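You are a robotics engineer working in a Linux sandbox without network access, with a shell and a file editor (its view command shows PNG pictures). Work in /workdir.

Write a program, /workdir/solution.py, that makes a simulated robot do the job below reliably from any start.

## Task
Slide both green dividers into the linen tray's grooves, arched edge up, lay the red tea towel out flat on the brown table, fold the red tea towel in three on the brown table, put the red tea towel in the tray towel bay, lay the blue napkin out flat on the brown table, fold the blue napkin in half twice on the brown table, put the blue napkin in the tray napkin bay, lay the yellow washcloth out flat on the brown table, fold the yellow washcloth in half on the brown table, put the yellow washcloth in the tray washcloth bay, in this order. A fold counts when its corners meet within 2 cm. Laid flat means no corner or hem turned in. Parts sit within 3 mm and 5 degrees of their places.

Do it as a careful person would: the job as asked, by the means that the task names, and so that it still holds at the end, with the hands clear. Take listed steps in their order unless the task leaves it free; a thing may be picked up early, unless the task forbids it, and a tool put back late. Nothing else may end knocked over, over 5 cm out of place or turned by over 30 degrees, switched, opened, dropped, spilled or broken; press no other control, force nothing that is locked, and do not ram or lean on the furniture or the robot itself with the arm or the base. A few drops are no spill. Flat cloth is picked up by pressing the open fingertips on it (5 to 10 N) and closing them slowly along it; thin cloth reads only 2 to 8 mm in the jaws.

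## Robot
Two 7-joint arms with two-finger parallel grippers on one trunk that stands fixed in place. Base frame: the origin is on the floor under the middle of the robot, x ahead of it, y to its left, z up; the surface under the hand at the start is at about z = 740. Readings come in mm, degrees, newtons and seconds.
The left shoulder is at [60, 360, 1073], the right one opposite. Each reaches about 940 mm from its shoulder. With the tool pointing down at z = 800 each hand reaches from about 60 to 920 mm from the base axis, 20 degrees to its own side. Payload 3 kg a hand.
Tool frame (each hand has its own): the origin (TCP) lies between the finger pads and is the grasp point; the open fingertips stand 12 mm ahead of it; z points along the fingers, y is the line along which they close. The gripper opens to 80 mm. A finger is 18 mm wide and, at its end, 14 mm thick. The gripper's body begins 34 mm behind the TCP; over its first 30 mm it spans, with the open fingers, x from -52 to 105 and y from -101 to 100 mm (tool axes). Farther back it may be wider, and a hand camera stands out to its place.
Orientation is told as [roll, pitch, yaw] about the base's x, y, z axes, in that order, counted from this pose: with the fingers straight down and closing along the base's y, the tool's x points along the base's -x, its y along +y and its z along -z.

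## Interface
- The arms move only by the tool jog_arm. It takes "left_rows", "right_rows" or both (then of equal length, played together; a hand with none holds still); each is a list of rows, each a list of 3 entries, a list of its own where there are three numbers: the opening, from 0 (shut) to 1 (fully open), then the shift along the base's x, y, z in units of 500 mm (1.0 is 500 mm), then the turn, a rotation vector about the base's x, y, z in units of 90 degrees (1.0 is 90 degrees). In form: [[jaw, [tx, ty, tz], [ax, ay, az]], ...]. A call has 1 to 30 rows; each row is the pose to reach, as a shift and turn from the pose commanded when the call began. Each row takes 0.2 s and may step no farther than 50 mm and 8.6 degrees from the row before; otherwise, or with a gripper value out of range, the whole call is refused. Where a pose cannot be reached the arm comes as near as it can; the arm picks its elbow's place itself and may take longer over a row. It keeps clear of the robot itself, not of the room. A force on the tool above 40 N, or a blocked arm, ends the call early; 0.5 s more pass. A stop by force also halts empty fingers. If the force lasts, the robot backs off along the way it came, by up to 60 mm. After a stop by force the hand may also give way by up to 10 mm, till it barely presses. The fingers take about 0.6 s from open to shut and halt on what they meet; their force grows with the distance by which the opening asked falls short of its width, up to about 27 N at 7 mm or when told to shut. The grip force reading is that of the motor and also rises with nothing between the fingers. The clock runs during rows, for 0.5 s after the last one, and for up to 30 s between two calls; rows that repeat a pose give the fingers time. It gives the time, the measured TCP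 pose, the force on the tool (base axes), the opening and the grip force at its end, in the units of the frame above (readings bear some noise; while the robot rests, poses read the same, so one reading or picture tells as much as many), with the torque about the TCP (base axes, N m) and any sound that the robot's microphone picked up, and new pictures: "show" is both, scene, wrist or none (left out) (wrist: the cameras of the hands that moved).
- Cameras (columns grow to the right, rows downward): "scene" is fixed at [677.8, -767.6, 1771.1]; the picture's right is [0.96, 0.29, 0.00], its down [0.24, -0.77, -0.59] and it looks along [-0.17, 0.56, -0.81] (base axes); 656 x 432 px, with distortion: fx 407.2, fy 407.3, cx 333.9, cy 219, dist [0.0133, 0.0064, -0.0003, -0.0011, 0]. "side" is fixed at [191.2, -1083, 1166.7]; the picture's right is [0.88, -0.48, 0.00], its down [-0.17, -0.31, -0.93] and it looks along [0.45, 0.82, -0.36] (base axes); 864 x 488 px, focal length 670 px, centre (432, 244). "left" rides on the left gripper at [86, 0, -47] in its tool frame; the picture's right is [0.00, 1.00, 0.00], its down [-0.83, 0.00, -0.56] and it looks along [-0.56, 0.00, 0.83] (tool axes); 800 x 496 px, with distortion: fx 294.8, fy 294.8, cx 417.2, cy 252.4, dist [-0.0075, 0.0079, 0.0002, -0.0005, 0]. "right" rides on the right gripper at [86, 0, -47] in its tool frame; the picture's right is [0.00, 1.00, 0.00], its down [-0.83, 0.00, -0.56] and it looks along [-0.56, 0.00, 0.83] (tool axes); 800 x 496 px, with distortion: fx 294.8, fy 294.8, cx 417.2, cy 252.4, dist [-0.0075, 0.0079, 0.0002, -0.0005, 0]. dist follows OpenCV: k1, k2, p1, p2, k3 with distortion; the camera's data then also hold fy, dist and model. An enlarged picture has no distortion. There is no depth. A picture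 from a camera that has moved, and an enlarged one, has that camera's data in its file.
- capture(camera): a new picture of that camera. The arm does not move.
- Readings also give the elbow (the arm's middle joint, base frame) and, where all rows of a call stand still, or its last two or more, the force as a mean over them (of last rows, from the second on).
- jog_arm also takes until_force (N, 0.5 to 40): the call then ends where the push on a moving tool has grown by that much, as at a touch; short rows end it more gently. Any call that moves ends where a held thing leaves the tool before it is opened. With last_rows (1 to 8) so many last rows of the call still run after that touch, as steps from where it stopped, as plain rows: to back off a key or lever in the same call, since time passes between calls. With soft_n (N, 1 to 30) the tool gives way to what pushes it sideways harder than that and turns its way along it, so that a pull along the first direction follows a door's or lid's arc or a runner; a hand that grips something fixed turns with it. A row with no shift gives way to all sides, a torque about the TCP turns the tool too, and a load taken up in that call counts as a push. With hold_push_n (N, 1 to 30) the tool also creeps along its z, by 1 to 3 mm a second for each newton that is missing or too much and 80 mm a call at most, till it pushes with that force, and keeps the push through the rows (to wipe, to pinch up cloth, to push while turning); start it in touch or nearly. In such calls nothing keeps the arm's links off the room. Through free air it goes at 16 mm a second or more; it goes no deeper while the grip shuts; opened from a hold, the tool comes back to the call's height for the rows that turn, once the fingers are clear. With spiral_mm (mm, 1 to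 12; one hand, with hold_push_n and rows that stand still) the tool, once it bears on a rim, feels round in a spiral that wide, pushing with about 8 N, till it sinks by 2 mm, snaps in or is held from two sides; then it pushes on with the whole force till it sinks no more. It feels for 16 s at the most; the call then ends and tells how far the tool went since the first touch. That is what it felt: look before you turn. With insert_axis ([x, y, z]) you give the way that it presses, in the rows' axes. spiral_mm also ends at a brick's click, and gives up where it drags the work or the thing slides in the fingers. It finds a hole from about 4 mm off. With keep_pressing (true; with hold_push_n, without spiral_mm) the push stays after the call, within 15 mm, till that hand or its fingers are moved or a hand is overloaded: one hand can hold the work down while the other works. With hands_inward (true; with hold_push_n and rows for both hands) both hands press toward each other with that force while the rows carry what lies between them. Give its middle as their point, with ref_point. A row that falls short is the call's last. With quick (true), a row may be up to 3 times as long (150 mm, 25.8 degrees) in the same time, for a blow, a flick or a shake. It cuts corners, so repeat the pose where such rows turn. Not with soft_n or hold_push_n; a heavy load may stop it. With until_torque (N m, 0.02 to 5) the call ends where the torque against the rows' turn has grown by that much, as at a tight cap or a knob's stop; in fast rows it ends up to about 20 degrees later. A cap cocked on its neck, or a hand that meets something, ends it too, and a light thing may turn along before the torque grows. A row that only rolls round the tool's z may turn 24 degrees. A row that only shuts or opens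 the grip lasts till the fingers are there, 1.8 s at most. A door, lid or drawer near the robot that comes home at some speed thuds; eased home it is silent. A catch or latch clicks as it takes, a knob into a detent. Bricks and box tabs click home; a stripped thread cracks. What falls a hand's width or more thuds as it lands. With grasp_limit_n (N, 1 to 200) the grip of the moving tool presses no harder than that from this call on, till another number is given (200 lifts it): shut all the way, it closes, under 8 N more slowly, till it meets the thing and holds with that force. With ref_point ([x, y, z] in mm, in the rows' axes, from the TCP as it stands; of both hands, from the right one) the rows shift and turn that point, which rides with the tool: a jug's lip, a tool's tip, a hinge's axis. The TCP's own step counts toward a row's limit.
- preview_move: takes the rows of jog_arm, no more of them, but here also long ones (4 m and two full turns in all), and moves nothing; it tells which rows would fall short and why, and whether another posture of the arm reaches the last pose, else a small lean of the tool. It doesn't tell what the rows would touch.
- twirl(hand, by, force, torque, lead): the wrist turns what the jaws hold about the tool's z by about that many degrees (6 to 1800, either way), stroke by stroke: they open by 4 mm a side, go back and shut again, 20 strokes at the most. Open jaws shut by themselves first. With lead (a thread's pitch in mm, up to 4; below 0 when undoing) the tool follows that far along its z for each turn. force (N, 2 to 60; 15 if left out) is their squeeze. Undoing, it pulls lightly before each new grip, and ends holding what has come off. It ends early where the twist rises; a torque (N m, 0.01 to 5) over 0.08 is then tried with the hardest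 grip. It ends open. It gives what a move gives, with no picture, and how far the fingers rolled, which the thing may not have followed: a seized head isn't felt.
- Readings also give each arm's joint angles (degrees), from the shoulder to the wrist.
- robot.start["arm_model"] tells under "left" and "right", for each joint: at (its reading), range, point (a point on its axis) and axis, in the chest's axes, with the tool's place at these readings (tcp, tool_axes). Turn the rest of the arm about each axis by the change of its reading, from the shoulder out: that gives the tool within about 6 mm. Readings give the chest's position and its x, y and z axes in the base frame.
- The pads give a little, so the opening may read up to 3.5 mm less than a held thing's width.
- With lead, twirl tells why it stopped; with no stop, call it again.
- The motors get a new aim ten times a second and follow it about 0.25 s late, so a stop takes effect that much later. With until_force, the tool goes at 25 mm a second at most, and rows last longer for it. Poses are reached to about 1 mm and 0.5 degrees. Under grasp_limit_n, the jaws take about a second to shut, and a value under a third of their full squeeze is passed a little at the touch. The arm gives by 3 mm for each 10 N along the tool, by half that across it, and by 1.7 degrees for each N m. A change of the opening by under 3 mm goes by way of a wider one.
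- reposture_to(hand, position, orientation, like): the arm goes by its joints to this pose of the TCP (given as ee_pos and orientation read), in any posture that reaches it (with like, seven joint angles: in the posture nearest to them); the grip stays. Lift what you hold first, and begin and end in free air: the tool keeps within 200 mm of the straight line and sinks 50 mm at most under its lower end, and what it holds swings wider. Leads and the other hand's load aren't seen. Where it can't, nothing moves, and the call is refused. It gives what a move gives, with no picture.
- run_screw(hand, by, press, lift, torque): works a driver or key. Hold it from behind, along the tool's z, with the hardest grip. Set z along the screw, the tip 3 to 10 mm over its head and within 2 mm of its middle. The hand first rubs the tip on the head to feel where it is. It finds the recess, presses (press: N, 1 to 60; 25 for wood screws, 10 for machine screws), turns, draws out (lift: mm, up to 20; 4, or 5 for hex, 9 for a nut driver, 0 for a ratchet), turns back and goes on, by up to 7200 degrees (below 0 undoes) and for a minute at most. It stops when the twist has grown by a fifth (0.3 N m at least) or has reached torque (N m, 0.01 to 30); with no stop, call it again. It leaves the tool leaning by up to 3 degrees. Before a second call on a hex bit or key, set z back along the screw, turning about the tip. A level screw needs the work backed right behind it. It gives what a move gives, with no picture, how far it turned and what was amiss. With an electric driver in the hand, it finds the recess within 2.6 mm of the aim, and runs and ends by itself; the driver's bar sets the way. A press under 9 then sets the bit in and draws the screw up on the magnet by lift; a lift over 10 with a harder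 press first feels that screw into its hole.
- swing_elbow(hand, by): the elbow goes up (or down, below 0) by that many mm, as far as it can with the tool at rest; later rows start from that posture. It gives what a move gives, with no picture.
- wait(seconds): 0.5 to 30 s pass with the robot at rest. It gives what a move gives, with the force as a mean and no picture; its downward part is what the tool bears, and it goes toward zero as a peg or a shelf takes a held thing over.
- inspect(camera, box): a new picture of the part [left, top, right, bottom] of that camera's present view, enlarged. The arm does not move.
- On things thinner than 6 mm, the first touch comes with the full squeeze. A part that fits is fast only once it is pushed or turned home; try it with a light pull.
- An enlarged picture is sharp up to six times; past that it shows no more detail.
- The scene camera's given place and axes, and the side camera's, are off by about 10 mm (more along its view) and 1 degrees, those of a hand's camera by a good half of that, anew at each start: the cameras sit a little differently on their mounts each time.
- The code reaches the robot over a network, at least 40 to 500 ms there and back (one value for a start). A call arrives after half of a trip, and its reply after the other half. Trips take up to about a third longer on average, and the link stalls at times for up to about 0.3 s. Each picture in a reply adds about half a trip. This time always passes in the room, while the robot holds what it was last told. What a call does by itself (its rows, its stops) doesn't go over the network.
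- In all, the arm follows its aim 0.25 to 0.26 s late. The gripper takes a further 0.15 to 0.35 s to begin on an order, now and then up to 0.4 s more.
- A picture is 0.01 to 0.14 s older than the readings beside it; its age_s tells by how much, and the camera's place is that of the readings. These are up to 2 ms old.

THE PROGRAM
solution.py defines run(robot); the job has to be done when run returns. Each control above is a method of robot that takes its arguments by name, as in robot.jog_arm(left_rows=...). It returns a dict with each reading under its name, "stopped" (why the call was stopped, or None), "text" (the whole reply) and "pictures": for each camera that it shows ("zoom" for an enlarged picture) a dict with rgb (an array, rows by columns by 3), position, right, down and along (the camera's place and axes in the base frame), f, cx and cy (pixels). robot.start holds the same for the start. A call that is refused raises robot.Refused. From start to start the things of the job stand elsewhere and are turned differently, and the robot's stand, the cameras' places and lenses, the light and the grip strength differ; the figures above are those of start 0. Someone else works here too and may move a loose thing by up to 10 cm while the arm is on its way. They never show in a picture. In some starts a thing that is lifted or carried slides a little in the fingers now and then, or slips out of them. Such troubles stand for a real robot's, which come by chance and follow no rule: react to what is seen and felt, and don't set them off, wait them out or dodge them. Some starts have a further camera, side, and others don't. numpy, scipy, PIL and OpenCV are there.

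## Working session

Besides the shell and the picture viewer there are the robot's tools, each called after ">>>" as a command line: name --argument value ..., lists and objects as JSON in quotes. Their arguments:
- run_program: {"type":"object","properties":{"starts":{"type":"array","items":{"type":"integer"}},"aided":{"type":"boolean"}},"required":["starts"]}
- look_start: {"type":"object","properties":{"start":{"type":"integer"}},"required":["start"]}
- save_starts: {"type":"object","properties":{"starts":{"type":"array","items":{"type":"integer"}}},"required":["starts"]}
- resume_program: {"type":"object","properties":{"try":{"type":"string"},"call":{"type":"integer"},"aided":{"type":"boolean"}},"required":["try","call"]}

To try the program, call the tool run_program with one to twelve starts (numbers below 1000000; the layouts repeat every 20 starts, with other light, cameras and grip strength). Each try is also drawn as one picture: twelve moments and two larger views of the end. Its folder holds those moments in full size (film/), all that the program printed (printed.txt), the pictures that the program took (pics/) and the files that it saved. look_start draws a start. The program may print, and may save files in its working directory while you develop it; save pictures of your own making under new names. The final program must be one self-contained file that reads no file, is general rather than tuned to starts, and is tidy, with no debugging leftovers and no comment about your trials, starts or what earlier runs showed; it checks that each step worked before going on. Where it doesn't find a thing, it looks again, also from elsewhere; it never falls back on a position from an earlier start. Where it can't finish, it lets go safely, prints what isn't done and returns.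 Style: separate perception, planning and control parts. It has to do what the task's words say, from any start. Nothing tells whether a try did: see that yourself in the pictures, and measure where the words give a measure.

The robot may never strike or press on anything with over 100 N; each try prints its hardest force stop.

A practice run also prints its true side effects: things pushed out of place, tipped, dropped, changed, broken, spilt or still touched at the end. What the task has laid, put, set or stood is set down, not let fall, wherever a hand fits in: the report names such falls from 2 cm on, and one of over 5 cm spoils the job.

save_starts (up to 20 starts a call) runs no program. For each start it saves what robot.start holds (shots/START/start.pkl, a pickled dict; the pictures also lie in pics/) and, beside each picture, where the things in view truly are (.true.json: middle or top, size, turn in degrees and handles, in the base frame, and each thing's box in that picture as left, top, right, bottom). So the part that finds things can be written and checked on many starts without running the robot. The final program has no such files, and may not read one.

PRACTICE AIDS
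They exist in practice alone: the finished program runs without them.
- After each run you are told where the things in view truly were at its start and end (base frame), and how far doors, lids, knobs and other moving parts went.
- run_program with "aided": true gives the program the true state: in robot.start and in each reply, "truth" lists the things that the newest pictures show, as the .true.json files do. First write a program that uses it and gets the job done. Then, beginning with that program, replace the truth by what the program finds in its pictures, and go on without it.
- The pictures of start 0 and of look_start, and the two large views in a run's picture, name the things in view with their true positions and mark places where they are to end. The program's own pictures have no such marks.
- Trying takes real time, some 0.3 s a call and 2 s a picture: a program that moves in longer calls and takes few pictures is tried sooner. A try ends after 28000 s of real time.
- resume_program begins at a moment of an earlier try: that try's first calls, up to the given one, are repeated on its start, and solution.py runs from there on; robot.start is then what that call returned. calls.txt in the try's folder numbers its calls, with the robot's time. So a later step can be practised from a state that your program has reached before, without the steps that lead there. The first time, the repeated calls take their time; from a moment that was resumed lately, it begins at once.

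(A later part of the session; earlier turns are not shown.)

View /workdir/v/a.png

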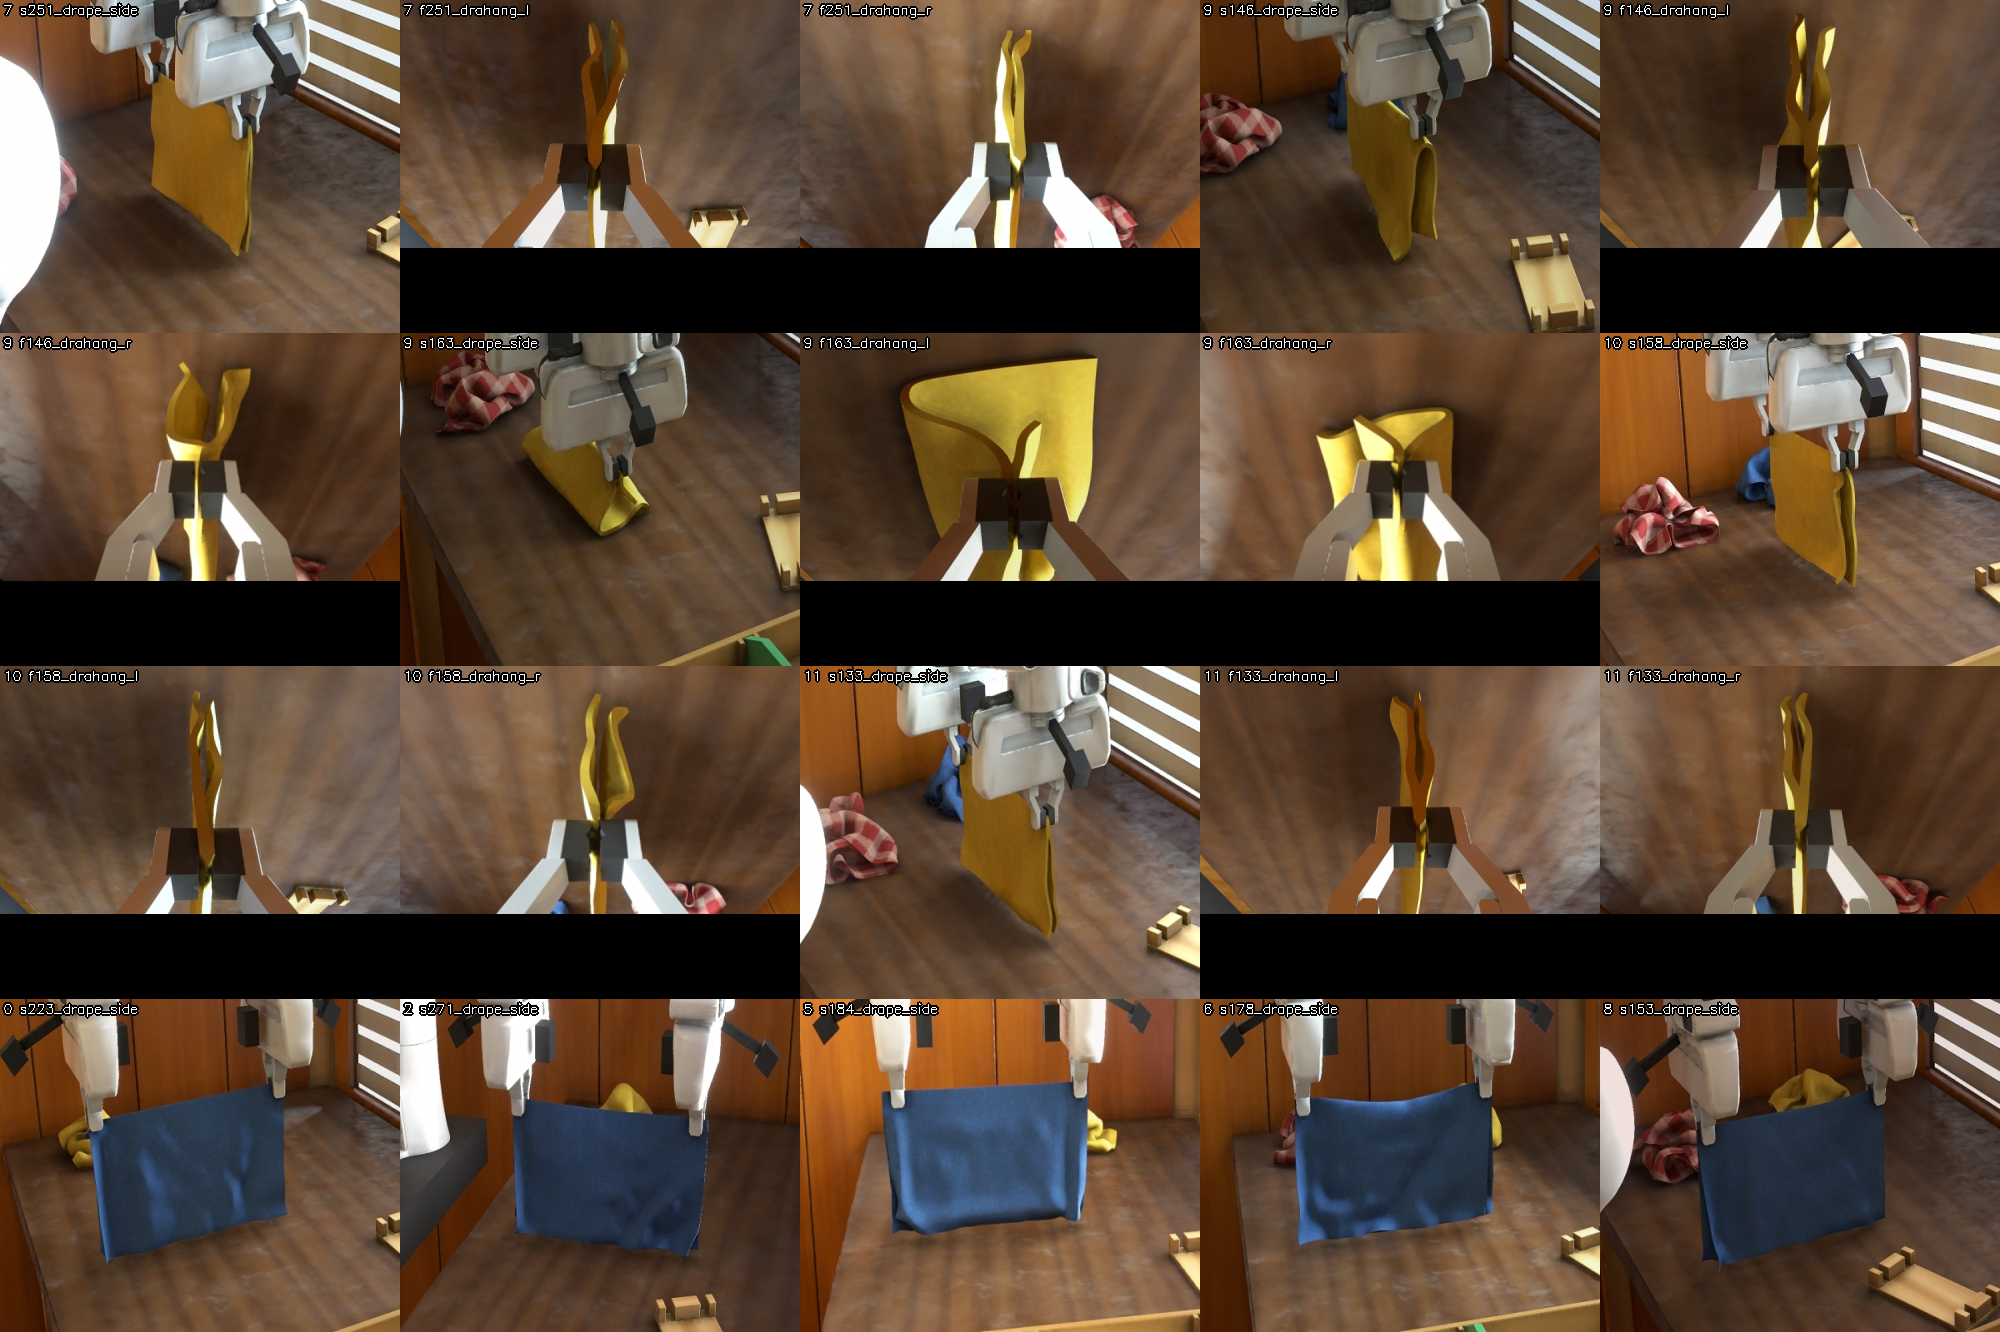

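```bash
cd /workdir; ls; wc -l src/*.py; ls dev | head -100
```

```text
__pycache__
dev
pics
runs
shots
solution.py
src
start0
v
  110 src/a_base.py
  141 src/b_camera.py
  211 src/c_rigid.py
  127 src/d_cloth.py
  170 src/e_plan.py
  293 src/f_cloth_plan.py
  155 src/g_arms.py
   73 src/h_scene.py
  188 src/i_dividers.py
  257 src/j_cloth.py
  104 src/k_linen.py
    7 src/z_job.py
 1836 total
band.py
build.sh
cal2.py
cal_test.py
cl.py
col.py
crop.py
dbg2.py
dc.py
debug.py
dry.py
dv.py
e.sh
e1.py
e2.py
e3.py
e4.py
e5.py
e6.py
ed.py
ev.py
ev.sh
folds.py
keys.py
lib0.py
lib1.py
mont.py
mounts.pkl
per1.py
pick.py
sheet.py
src_013
src_015
summ.py
t.py
w.py
x1.py
x2.py
x3.py
x4.py
x5.py
x6.py
x7.py
```

```bash
cd /workdir; cat src/a_base.py src/d_cloth.py
```

```text
"""Fits the linen tray's two dividers, then spreads, folds and stows three cloths.

Lengths are in mm, angles in degrees, places in the robot's base frame. The parts:
geometry, perception (pictures to poses and outlines), planning (poses and outlines to
grasps and paths), control (the arms) and the job that ties them together.
"""
import itertools
import math
from collections import namedtuple

import cv2
import numpy as np
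from scipy import ndimage
from scipy.optimize import least_squares
from scipy.spatial.transform import Rotation

# The robot.
HANDS = ("left", "right")
SHOULDER = {"left": (60.0, 360.0, 1073.0), "right": (60.0, -360.0, 1073.0)}
ARM_LENGTH, ARM_FOLDED = 719.0, 235.0  # shoulder to wrist, at the most and at the least
WRIST_BACK, WRIST_ASIDE = 207.0, 88.0  # the wrist, from the TCP
FINGERTIP = 12.3                       # ahead of the TCP
FULL_OPENING = 80.0
CAMERA_AT = np.array([86.0, 0.0, -47.0])
CAMERA_ALONG = np.array([-0.559, 0.0, 0.829])
NOMINAL_TABLE = 740.0

# The tray and its dividers.
TRAY_LENGTH, TRAY_WIDTH = 580.0, 313.0
TRAY_RIM, TRAY_FLOOR = 45.0, 8.0       # above the table
GROOVE_AT, RIB_OUTSIDE = 98.0, 12.4    # from the tray's middle, from the groove's middle
BAY_PITCH = 191.5
DIVIDER_THICK, DIVIDER_LENGTH, DIVIDER_HEIGHT = 10.0, 292.0, 52.0
ARCH_RUN, ARCH_RISE = 36.0, 15.0
REST_LENGTH, REST_WIDTH = 180.0, 80.0

# The cloths, in the order of their bays. For a fold the cloth is pinched along the line at a share
# of its extent from the side that lies farthest along a way, and laid down along that way. The
# line lands so far from the table's near edge and from the wall; the cloth is then so many layers
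# thick and so long along x and y. It is stowed by the side that lies farthest along its handle.
Fold = namedtuple("Fold", "way share lands layers extent")
Cloth = namedtuple("Cloth", "name colour length width thick handle folds")
TOWEL = Cloth("red tea towel", "red", 420.0, 252.0, 1.3, (-1, 0),
              (Fold((1, 0), 1 / 3, (300, 470), 3, (140, 252)),))
NAPKIN = Cloth("blue napkin", "blue", 290.0, 290.0, 0.9, (-1, 0),
               (Fold((0, 1), 1 / 2, (225, 360), 2, (290, 145)), Fold((-1, 0), 1 / 2, (190, 415), 4, (145, 145))))
WASHCLOTH = Cloth("yellow washcloth", "yellow", 260.0, 260.0, 3.1, (0, 1),
                  (Fold((-1, 0), 1 / 2, (130, 480), 2, (132, 260)),))
CLOTHS = (TOWEL, NAPKIN, WASHCLOTH)


class Unfinished(Exception):
    """A step could not be brought to its end."""


# ======================================================================================
# Geometry
# ======================================================================================

UP = np.array([0.0, 0.0, 1.0])
Pose = namedtuple("Pose", "at axes")


def vec(*values):
    return np.array(values, float)


def size(v):
    return float(np.linalg.norm(v))


def unit(v):
    return np.asarray(v, float) / max(size(v), 1e-9)


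def lifted(xy, z):
    """The point or points with these x and y at height z."""
    xy = np.asarray(xy, float)[..., :2]
    return np.concatenate([xy, np.full(xy.shape[:-1] + (1,), float(z))], axis=-1)


def heading(v):
    return math.degrees(math.atan2(v[1], v[0]))


def toward(angle):
    return vec(math.cos(math.radians(angle)), math.sin(math.radians(angle)))


def left_of(v):
    return vec(-v[1], v[0])


def cross2(a, b):
    return a[..., 0] * b[..., 1] - a[..., 1] * b[..., 0]


def turn(axis, angle):
    return Rotation.from_rotvec(unit(axis) * math.radians(angle)).as_matrix()


def angle_of(rotation):
    return math.degrees(Rotation.from_matrix(rotation).magnitude())


def tool(yaw=0.0, pitch=0.0, roll=0.0):
    """The tool's axes for an orientation as the robot tells it."""
    return (Rotation.from_euler("xyz", [roll, pitch, yaw], degrees=True).as_matrix()
            @ np.diag([-1.0, 1.0, -1.0]))


# ======================================================================================
# Perception: cloths
# ======================================================================================

Tip = namedtuple("Tip", "at index arms inward angle trueness")


def cloth_tones(plan, area):
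    """For each colour, where a map shows it for sure and where it may, judged against the table."""
    rgb = cv2.GaussianBlur(plan.rgb.astype(np.float32), (0, 0), 0.8)
    tone = np.log(rgb + 4)
    sample = tone[area][::7]
    warm, sandy = sample[:, 0] - sample[:, 1], sample[:, 1] - sample[:, 2]
    brown = ((warm > 0.08) & (warm < 0.5) & (sandy > 0.08) & (sandy < 0.55)
             & (abs(warm - sandy) < 0.2) & (sample[:, 1] < 5.1))
    tone -= np.median(sample[brown] if brown.sum() > 200 else sample, axis=0)
    u, v, light = tone[..., 0] - tone[..., 1], tone[..., 1] - tone[..., 2], tone.mean(-1)
    glaring = (rgb[..., 1] > 232) & (rgb.max(-1) > 246)
    sure = {"red": (u - v > 0.42) & (u > 0.25) & (light > -0.7),
            "blue": (u + v < -1.1) & (v < -0.45) & (light > -1),
            "yellow": (v - u > 0.55) & (u > -0.42) & (light > -0.3)
            | glaring & (rgb[..., 0] > 246) & (rgb[..., 2] < 200)}
    likely = {"red": (u - v > 0.24) & (light > -0.55) | glaring
              | (light > 0.5) & (v - u < 0.15) & (u + v > -0.75),
              "blue": (u + v < -0.8) & (v < -0.35) | glaring & (rgb[..., 2] > rgb[..., 0]),
              "yellow": (v - u > 0.3) & (u > -0.45) & (light > -0.1)
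              | (v - u > 0.6) & (u > -0.3) & (light > -0.9)
              | (glaring | (light > 0.6) & (u < -0.08)) & (rgb[..., 2] <= rgb[..., 0])}
    return {colour: morph(mask & area, cv2.MORPH_OPEN, 2) for colour, mask in sure.items()}, likely


def cloth_mask(plan, colour, area, wood=False):
    """The region of a map that the cloth of this colour covers, or None; pale wood can look yellow."""
    area = area & plan.seen
    if area.sum() < 5000:
        return None
    sure, likely = cloth_tones(plan, area)
    sure["yellow"] &= np.logical_not(wood)
    if not sure[colour].any():
        return None
    distance = {name: ndimage.distance_transform_edt(~mask) for name, mask in sure.items() if mask.any()}
    nearest = distance[colour] < np.min(list(distance.values()), axis=0) + 3
    mask = likely[colour] & area & nearest & (distance[colour] < (42 if colour == "red" else 120))
    mask = morph(ndimage.binary_fill_holes(morph(mask, cv2.MORPH_CLOSE, 2)), cv2.MORPH_OPEN, 1)
    labels, count = ndimage.label(mask)
    mask = labels == 1 + np.argmax(np.bincount(labels[sure[colour]], minlength=count + 2)[1:])
    return mask if mask.sum() > 3000 else None


def fit_line(points):
    """A point on the best line, its direction from first to last, and the scatter about it."""
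    middle = points.mean(0)
    _, spread, ways = np.linalg.svd(points - middle, full_matrices=False)
    return middle, ways[0] * np.sign(ways[0] @ (points[-1] - points[0])), spread[1] / math.sqrt(len(points))


def bell(value, width):
    return math.exp(-0.5 * (value / width) ** 2)


class Outline:
    """A cloth's border on the table, counter-clockwise with a point every millimetre."""

    def __init__(self, plan, mask):
        self.plan, self.mask = plan, mask
        self.area, self.centre = float(mask.sum()), plan.xy[mask].mean(0)
        self.cut_off = (mask & ~ndimage.binary_erosion(plan.seen, iterations=3)).sum() > 20
        loop = ndimage.gaussian_filter1d(plan.place(max(contours(mask), key=len)), 1.5, axis=0, mode="wrap")
        loop = loop if cross2(loop, np.roll(loop, -1, 0)).sum() > 0 else loop[::-1]
        loop = np.vstack([loop, loop[:1]])
        run = np.r_[0, np.cumsum(np.linalg.norm(np.diff(loop, axis=0), axis=1))]
        self.points = np.column_stack([np.interp(np.arange(run[-1]), run, values) for values in loop.T])
        before = self.points - np.roll(self.points, 16, 0)
        after = np.roll(self.points, -16, 0) - self.points
        bend = np.degrees(np.arctan2(cross2(before, after), (before * after).sum(1)))
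        peaks = (bend > 30) & (bend >= ndimage.maximum_filter1d(bend, 31, mode="wrap"))
        self.tips = [self.tip(index) for index in np.flatnonzero(peaks)]

    def arc(self, first, last):
        """The border's points from one index on to another."""
        count = len(self.points)
        return self.points[(first + np.arange((last - first) % count + 1)) % count]

    def tip(self, index):
        """A bend of the border, with how much it looks like one of the cloth's own corners."""
        (a, back, rough_a), (b, on, rough_b) = (fit_line(self.arc(index - 36, index - 5)[::-1]),
                                                fit_line(self.arc(index + 5, index + 36)))
        angle, at = math.degrees(math.acos(np.clip(back @ on, -1, 1))), self.points[index]
        meet = a + back * cross2(b - a, on) / cross2(back, on) if 12 < angle < 168 else at
        blunt = np.linalg.norm(self.arc(index - 8, index + 8) - meet, axis=1).min()
        trueness = (bell(angle - 89, 12) * bell(max(blunt - 2, 0), 2.5)
                    * bell(max(rough_a, rough_b, 0.45) - 0.45, 0.8))
        inward = unit(back + on) if angle < 120 else unit(left_of(on - back))
        return Tip(meet if blunt < 4 else at, index, (back, on), inward, angle, trueness)

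    def covers(self, xy):
        """True for those places that lie on the cloth."""
        column, row = np.moveaxis(np.clip(np.round(self.plan.pixel(xy)).astype(int), 0, len(self.mask) - 1), -1, 0)
        return self.mask[row, column]

    def box(self):
        """The corners of the smallest rectangle round the cloth."""
        return cv2.boxPoints(cv2.minAreaRect(self.points.astype(np.float32))).astype(float)

    def corners(self):
        """The border's outermost points toward the four corners of its box, counter-clockwise."""
        box = self.box()
        ways = [unit(box[k] - box[k - 1]) + unit(box[k] - box[(k + 1) % 4]) for k in range(4)]
        return sorted((self.tip(int(np.argmax(self.points @ way))) for way in ways), key=lambda tip: tip.index)


class Frame:
    """The four-sided figure that an outline's straight sides make, and how far the outline strays."""

    def __init__(self, outline, way=(1, 0)):
        tips = outline.corners()
        first = max(range(4), key=lambda k: (tips[k - 1].at + tips[k].at) @ way)
        self.tips = [tips[(first + k) % 4] for k in (-2, -1, 0, 1)]
        arcs = [outline.arc(self.tips[k - 1].index, self.tips[k].index) for k in range(4)]
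        lines = [fit_line(arc[len(arc) // 8:len(arc) - len(arc) // 8]) for arc in arcs]
        self.corners = np.array([a + u * cross2(b - a, v) / max(cross2(u, v), 0.1)
                                 for (a, u, _), (b, v, _) in zip(lines, lines[1:] + lines[:1])])
        self.sides = np.linalg.norm(self.corners - np.roll(self.corners, 1, 0), axis=1)
        self.cut = np.array([np.linalg.norm(outline.points - corner, axis=1).min() * (not outline.covers(corner))
                             for corner in self.corners])
        self.bulge = max(abs(cross2(way, arc - at)).max() for arc, (at, way, _) in zip(arcs, lines))
```

```bash
cd /workdir; cat src/f_cloth_plan.py
```

```text
# ======================================================================================
# Planning: where to pinch a cloth
# ======================================================================================

# A pinch: where the inner pad stands on the cloth, and the way from the hem into the cloth.
Pinch = namedtuple("Pinch", "at inward")
# A way to open a cloth; for each pinch, the belief that it takes one of the cloth's corners.
Move = namedtuple("Move", "score kind pinches beliefs")
# What the last move left: where the pinched spots were let go, with those beliefs.
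Laid = namedtuple("Laid", "kind spots beliefs")
BITE = 30.0


def diagonal(cloth):
    return math.hypot(cloth.length, cloth.width)


def coverage(outline, cloth):
    return outline.area / (cloth.length * cloth.width)


def footing(outline, pinch):
    """The share of the inner fingertip that would stand on the cloth."""
    grid = np.array(list(itertools.product((1, 6, 11), (-7, -3, 0, 3, 7))))
    return outline.covers(pinch.at + grid @ np.array([pinch.inward, left_of(pinch.inward)])).mean()


def tip_pinch(outline, tip, deeper=0):
    """A pinch that closes along the middle line of a tip."""
    for bite in BITE + deeper + np.arange(2, 50, 4):
        pinch = Pinch(tip.at + bite * tip.inward, tip.inward)
        if footing(outline, pinch) > 0.9:
            break
    return pinch


def hem_pinch(outline, tip, sense, along, start=11, deeper=0):
    """A pinch across a hem that leaves a tip counter-clockwise (1) or clockwise (-1)."""
    for run, slant in sorted(itertools.product(range(start, start + 50, 4), (0, 25, 50)),
                             key=lambda option: option[0] + option[1] / 2):
        inward = toward(heading(along) + sense * (90 - slant))
        border = outline.points[(tip.index + sense * run) % len(outline.points)]
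        pinch = Pinch(border + (BITE + deeper) * inward, inward)
        if footing(outline, pinch) > 0.85:
            break
    return pinch


def end_pinches(outline, a, b, deeper=0):
    """Pinches at both ends of the hem that runs counter-clockwise from one tip to another."""
    along = unit(b.at - a.at)
    return hem_pinch(outline, a, 1, along, deeper=deeper), hem_pinch(outline, b, -1, -along, deeper=deeper)


def middle_pinch(outline, a, b):
    """A pinch across the border, halfway between two neighbouring corners."""
    arc, inward = outline.arc(a.index, b.index), left_of(unit(b.at - a.at))
    middle = arc[abs((arc - (a.at + b.at) / 2) @ left_of(inward)) < 12]
    return Pinch(middle.mean(0) + BITE * inward, inward)


def line_pinches(frame, share):
    """Pinches at both ends of the line at a share of the cloth's extent from a frame's leading side."""
    before, a, b, after = frame.corners
    first, last = a + share * (before - a), b + share * (after - b)
    along = unit(last - first)
    return Pinch(first + 12 * along, left_of(along)), Pinch(last - 12 * along, left_of(along))


def heap_pinch(outline, inward, allowed=True):
    """A pinch near the middle of a heap, with both fingers on it if there is room."""
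    depth = ndimage.distance_transform_edt(outline.mask) * allowed
    spots = outline.plan.xy[depth >= min(25, depth.max())]
    return Pinch(spots[np.argmin(np.linalg.norm(spots - outline.centre, axis=1))] + 15 * inward, inward)


def side_toward(outline, way):
    """The outline's four corners, with those of the side that lies farthest along a way in the middle."""
    corners = outline.corners()
    k = max(range(4), key=lambda k: (corners[k - 1].at + corners[k].at) @ way)
    return [corners[(k + n) % 4] for n in (-2, -1, 0, 1)]


def hunches(outline, laid):
    """For each tip, the belief that it is a corner which comes from how the cloth was laid down."""
    beliefs = np.zeros(len(outline.tips))
    if laid and outline.tips:
        places = np.array([tip.at for tip in outline.tips])
        gaps = np.linalg.norm(places[:, None] - laid.spots, axis=2)
        # What hung lowest is a corner, and lies farthest from where the hands let go.
        hung = gaps[:, 0] if laid.kind == "trail" else places[:, 0]
        beliefs[np.argmax(hung)] = 0.55
        for spot, belief, gap in zip(laid.spots, laid.beliefs, gaps.T):
            outermost = np.where(gap < 75, (places - spot) @ unit(spot - outline.centre), -99)
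            if gap.min() < 75:
                beliefs[np.argmax(outermost)] = 0.8 * belief
    return beliefs


def hem_moves(outline, cloth, laid, deeper):
    """Spreads by two tips that one of the cloth's own hems seems to join."""
    nearly_flat = coverage(outline, cloth) > 0.8
    for (a, hunch_a), (b, hunch_b) in itertools.permutations(zip(outline.tips, hunches(outline, laid)), 2):
        arc, span, way = outline.arc(a.index, b.index), size(b.at - a.at), unit(b.at - a.at)
        if not 170 < span < 1.06 * cloth.length or len(arc) > 1.5 * span:
            continue
        beliefs = (max(a.trueness * bell(1 - a.arms[1] @ way, 0.1), hunch_a),
                   max(b.trueness * bell(1 + b.arms[0] @ way, 0.1), hunch_b))
        straight = bell(np.quantile(abs(cross2(way, arc - a.at)), 0.75), 0.05 * span)
        sharp = min(1.0, (180 - max(a.angle, b.angle)) / 70)
        whole = max(bell(span / side - 0.99, 0.07) for side in (cloth.length, cloth.width))
        score = straight * sharp * (0.25 + 0.75 * max(beliefs)) * (0.3 + 0.3 * min(beliefs) + 0.4 * whole)
        if span > 1.15 * cloth.width:
            score *= 0 if nearly_flat else 0.6
        if laid and len(laid.spots) == 2 and all(min(size(tip.at - spot) for spot in laid.spots) < 75 for tip in (a, b)):
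            score *= 0.7 if nearly_flat else 0
        handy = 1 - abs(way[0]) * (0.2 + np.clip(a.at[1] - 150, 0, 200) / 800)
        yield Move(score * handy, "hem", end_pinches(outline, a, b, deeper), beliefs)


def straight_run(outline, tip, sense):
    """How far the border keeps its direction from a tip on."""
    points = outline.points[(tip.index + sense * np.arange(160)) % len(outline.points)]
    return int(np.argmax(np.r_[abs(cross2(tip.arms[sense > 0], points - tip.at)) > 10, True]))


def slant_moves(outline, cloth, laid, deeper):
    """A spread by both ends of a drawn-out cloth; a square's off its diagonal, to part its corners."""
    if not laid or laid.kind != "trail" or len(outline.tips) < 2:
        return
    ends = max(itertools.combinations(zip(outline.tips, hunches(outline, laid)), 2),
               key=lambda pair: size(pair[0][0].at - pair[1][0].at))
    (a, hunch_a), (b, hunch_b) = sorted(ends, key=lambda end: -end[0].angle if end[0].angle < 105 else 0)[::-1]
    if size(a.at - b.at) < 0.68 * diagonal(cloth):
        return
    second, belief = tip_pinch(outline, b, deeper), max(b.trueness, hunch_b)
    if cloth.length == cloth.width:
        sense = max((-1, 1), key=lambda s: straight_run(outline, b, s) * abs(cross2(unit(a.at - b.at), b.arms[s > 0])))
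        start = int(np.clip(straight_run(outline, b, sense) - 20, 55, 110))
        second, belief = hem_pinch(outline, b, sense, b.arms[sense > 0], start, deeper), 0
    yield Move(0.33, "slant", (tip_pinch(outline, a, deeper), second), (max(a.trueness, hunch_a), belief))


def trail_moves(outline, cloth, laid, deeper):
    """Draws by one tip, best a corner that stands far out."""
    for tip, hunch in zip(outline.tips, hunches(outline, laid)):
        belief = max(tip.trueness, hunch)
        score = 0.08 + 0.07 * belief + 0.04 * size(tip.at - outline.centre) / 200
        yield Move(score / (3 if coverage(outline, cloth) > 0.8 else 1), "trail",
                   (tip_pinch(outline, tip, deeper),), (belief,))
    yield Move(0.02, "trail", (heap_pinch(outline, vec(1, 0)),), (0,))


def opening_moves(outline, cloth, laid, tried, deeper):
    """All ways to open a cloth further, the best first; what was tried on a like shape counts less."""
    def worth(move):
        middle = np.mean([pinch.at for pinch in move.pinches], axis=0)
        return move.score * 0.5 ** sum(
            kind == move.kind and size(spot - middle) < 35 and abs(area / outline.area - 1) < 0.12
            for kind, spot, area in tried)

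    return sorted((move for moves in (hem_moves, slant_moves, trail_moves)
                   for move in moves(outline, cloth, laid, deeper) if move.score > 0.01), key=worth, reverse=True)


# ======================================================================================
# Planning: the hands' poses and paths for cloth
# ======================================================================================

# A hand's way to make a pinch: its yaw, its axes while it carries and its pose while it shuts.
Grip = namedtuple("Grip", "pinch yaw axes pose")
# How the fingers shut: how much deeper in the inner one starts, their opening, its share of the
# travel, how much lower the outer one stands, and the push on the table.
Nip = namedtuple("Nip", "deeper opening drift step press")
HEM_NIP = Nip(0, 40, 0, 0, 7)
LINE_NIP = Nip(20, 40, 0.5, 0, 7)
STACK_NIP = Nip(16, 50, 0.5, 0, 9)


def tip_pose(xy, z, axes):
    """The tool pose that has the fingertips at this place."""
    return Pose(lifted(xy, z) - FINGERTIP * axes[:, 2], axes)


def tipped(way, angle):
    """The turn that leans a gripper's body toward a level direction."""
    return turn(lifted(left_of(way), 0), angle)


def leaning(hand, pose, most=50):
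    """The pose with the fingers slanted from or toward the shoulder as far as reach demands."""
    axis = np.cross(lifted(pose.at - SHOULDER[hand], 0), UP) * np.sign(stretch(hand, pose) - ARM_LENGTH / 2)
    for angle in range(0, most + 1, 2):
        leant = Pose(pose.at, turn(axis, angle) @ pose.axes)
        if ARM_FOLDED < stretch(hand, leant) < ARM_LENGTH - 15:
            break
    return leant


def plan_grip(hand, pinch, z, outward=None, splay=0):
    """How a hand can make a pinch at height z, its camera and its splay outward if given; or None."""
    options = []
    for yaw, lean in itertools.product(heading(pinch.inward) + vec(90, -90), (0, 4, -4, 8, -8, 16, -16)):
        side = 0 if outward is None else toward(yaw) @ outward
        axes = tipped(toward(yaw) * np.sign(side), splay) @ tool(yaw) if splay else tool(yaw)
        leant = turn(lifted(pinch.inward, 0), lean) @ axes
        pose = tip_pose(pinch.at, z + 7 * size(leant[:2, 2]), leant)
        if feasible(hand, pose) and reach_margin(hand, pose) > 14 and size(leant[:2, 2]) < 0.3 and (
                not splay or pose.axes[:2, 2] @ outward < -0.13):
            options.append((abs(lean) / 8 + abs(twist(hand, pose)) / 200 + 4 * side, Grip(pinch, yaw, axes, pose)))
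    return min(options, key=lambda option: option[0])[1] if options else None


def plan_single(pinch, z):
    """The grip of the hand that reaches a pinch better, by that hand's name; or None."""
    grips = {hand: plan_grip(hand, pinch, z) for hand in HANDS}
    hand = max(filter(grips.get, HANDS), key=lambda hand: reach_margin(hand, grips[hand].pose), default=None)
    return hand and {hand: grips[hand]}


def body_extent(yaw, way):
    """How far an upright gripper's body reaches from its fingers in this direction."""
    ahead = toward(yaw) @ way
    return max(52 * ahead, -105 * ahead) + 101 * abs(cross2(toward(yaw), way))


def plan_pairs(pinches, z):
    """The ways to share two pinches between the hands, those that need the least swing first."""
    options = []
    for left, right in (pinches, pinches[::-1]):
        way, span = unit(left.at - right.at), size(left.at - right.at)
        splay = 12 * (span < 150)
        grips = {"left": plan_grip("left", left, z, way, splay), "right": plan_grip("right", right, z, -way, splay)}
        if way[1] > -0.25 and all(grips.values()) and span + 2 * splay > 20 + (
                body_extent(grips["left"].yaw, -way) + body_extent(grips["right"].yaw, way)):
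            options.append((-way[1], grips))
    return [grips for _, grips in sorted(options, key=lambda option: option[0])]


def middle_of(grips):
    return np.mean([grip.pinch.at for grip in grips.values()], axis=0)


def carried(grips, middle, z, swing=0.0, wider=0.0, slant=np.eye(3)):
    """The hands' poses with the middle of their pinches at a place, swung about it and pulled wider."""
    poses, rotation = {}, turn(UP, swing)
    for hand, grip in grips.items():
        arm = rotation[:2, :2] @ (grip.pinch.at - middle_of(grips))
        poses[hand] = leaning(hand, tip_pose(middle + arm + unit(arm) * wider / 2, z, slant @ rotation @ grip.axes))
    return poses


def pair_steps(grips, middle, z, span, bearing=90.0, tilt=0.0):
    """Both hands' poses with their line, right to left, at this bearing and the fingers tilted ahead."""
    swing = bearing - heading(grips["left"].pinch.at - grips["right"].pinch.at)
    slant = tipped(toward(bearing + 90), tilt)
    return {hand: tip_pose(middle + sign * span / 2 * toward(bearing), z, slant @ tool(grips[hand].yaw + swing))
            for hand, sign in zip(HANDS, (1, -1))}


def in_step(*stages):
    """Paths for the hands from a list of poses that they are to pass together."""
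    return {hand: [stage[hand] for stage in stages] for hand in stages[0]}


def drape_path(long, short, overhang):
    """Runs and heights of the fingertips that lay down a cloth hanging so long on their two sides.

    Runs count from the landing place. What the long side has to spare is laid down backward first,
    its hem coming to lie an overhang beyond that place, and the rest is turned over onto it.
    """
    if long < short + 30:
        run = 1.3 * long + 40
        return [(-run, long + 20), (-run, long + 6), (35 - run, long - 18), (-30, 28)]
    back, spine = overhang - long + 0.57 * (short + 4), overhang - long + short
    return [(overhang + 60, long + 20), (overhang + 60, long + 6), (overhang + 25, long - 20),
            (back + 40, short + 4), (back, short + 4), (back, short + 4),
            *((spine * (1 - share), height * short) for share, height in ((0, 1.03), (0.3, 0.95), (0.6, 0.72), (0.85, 0.35)))]


def swing_to(grips, way):
    """The turn that makes the pinched side of a cloth lead along a way."""
    return (heading(-way) - heading(sum(grip.pinch.inward for grip in grips.values())) + 180) % 360 - 180


def closing_pose(grip, nip, opening):
    """The tool's pose when the fingers have shut to this opening."""
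    inward = lifted(grip.pinch.inward, 0)
    slant = tipped(-grip.pinch.inward, math.degrees(math.asin(nip.step / (max(opening, 18) + 14))))
    pad = grip.pose.at + FINGERTIP * grip.pose.axes[:, 2] + inward * (nip.deeper - nip.drift * (nip.opening - opening))
    axes = slant @ grip.pose.axes
    return Pose(pad - slant @ inward * opening / 2 - FINGERTIP * axes[:, 2], axes)
```

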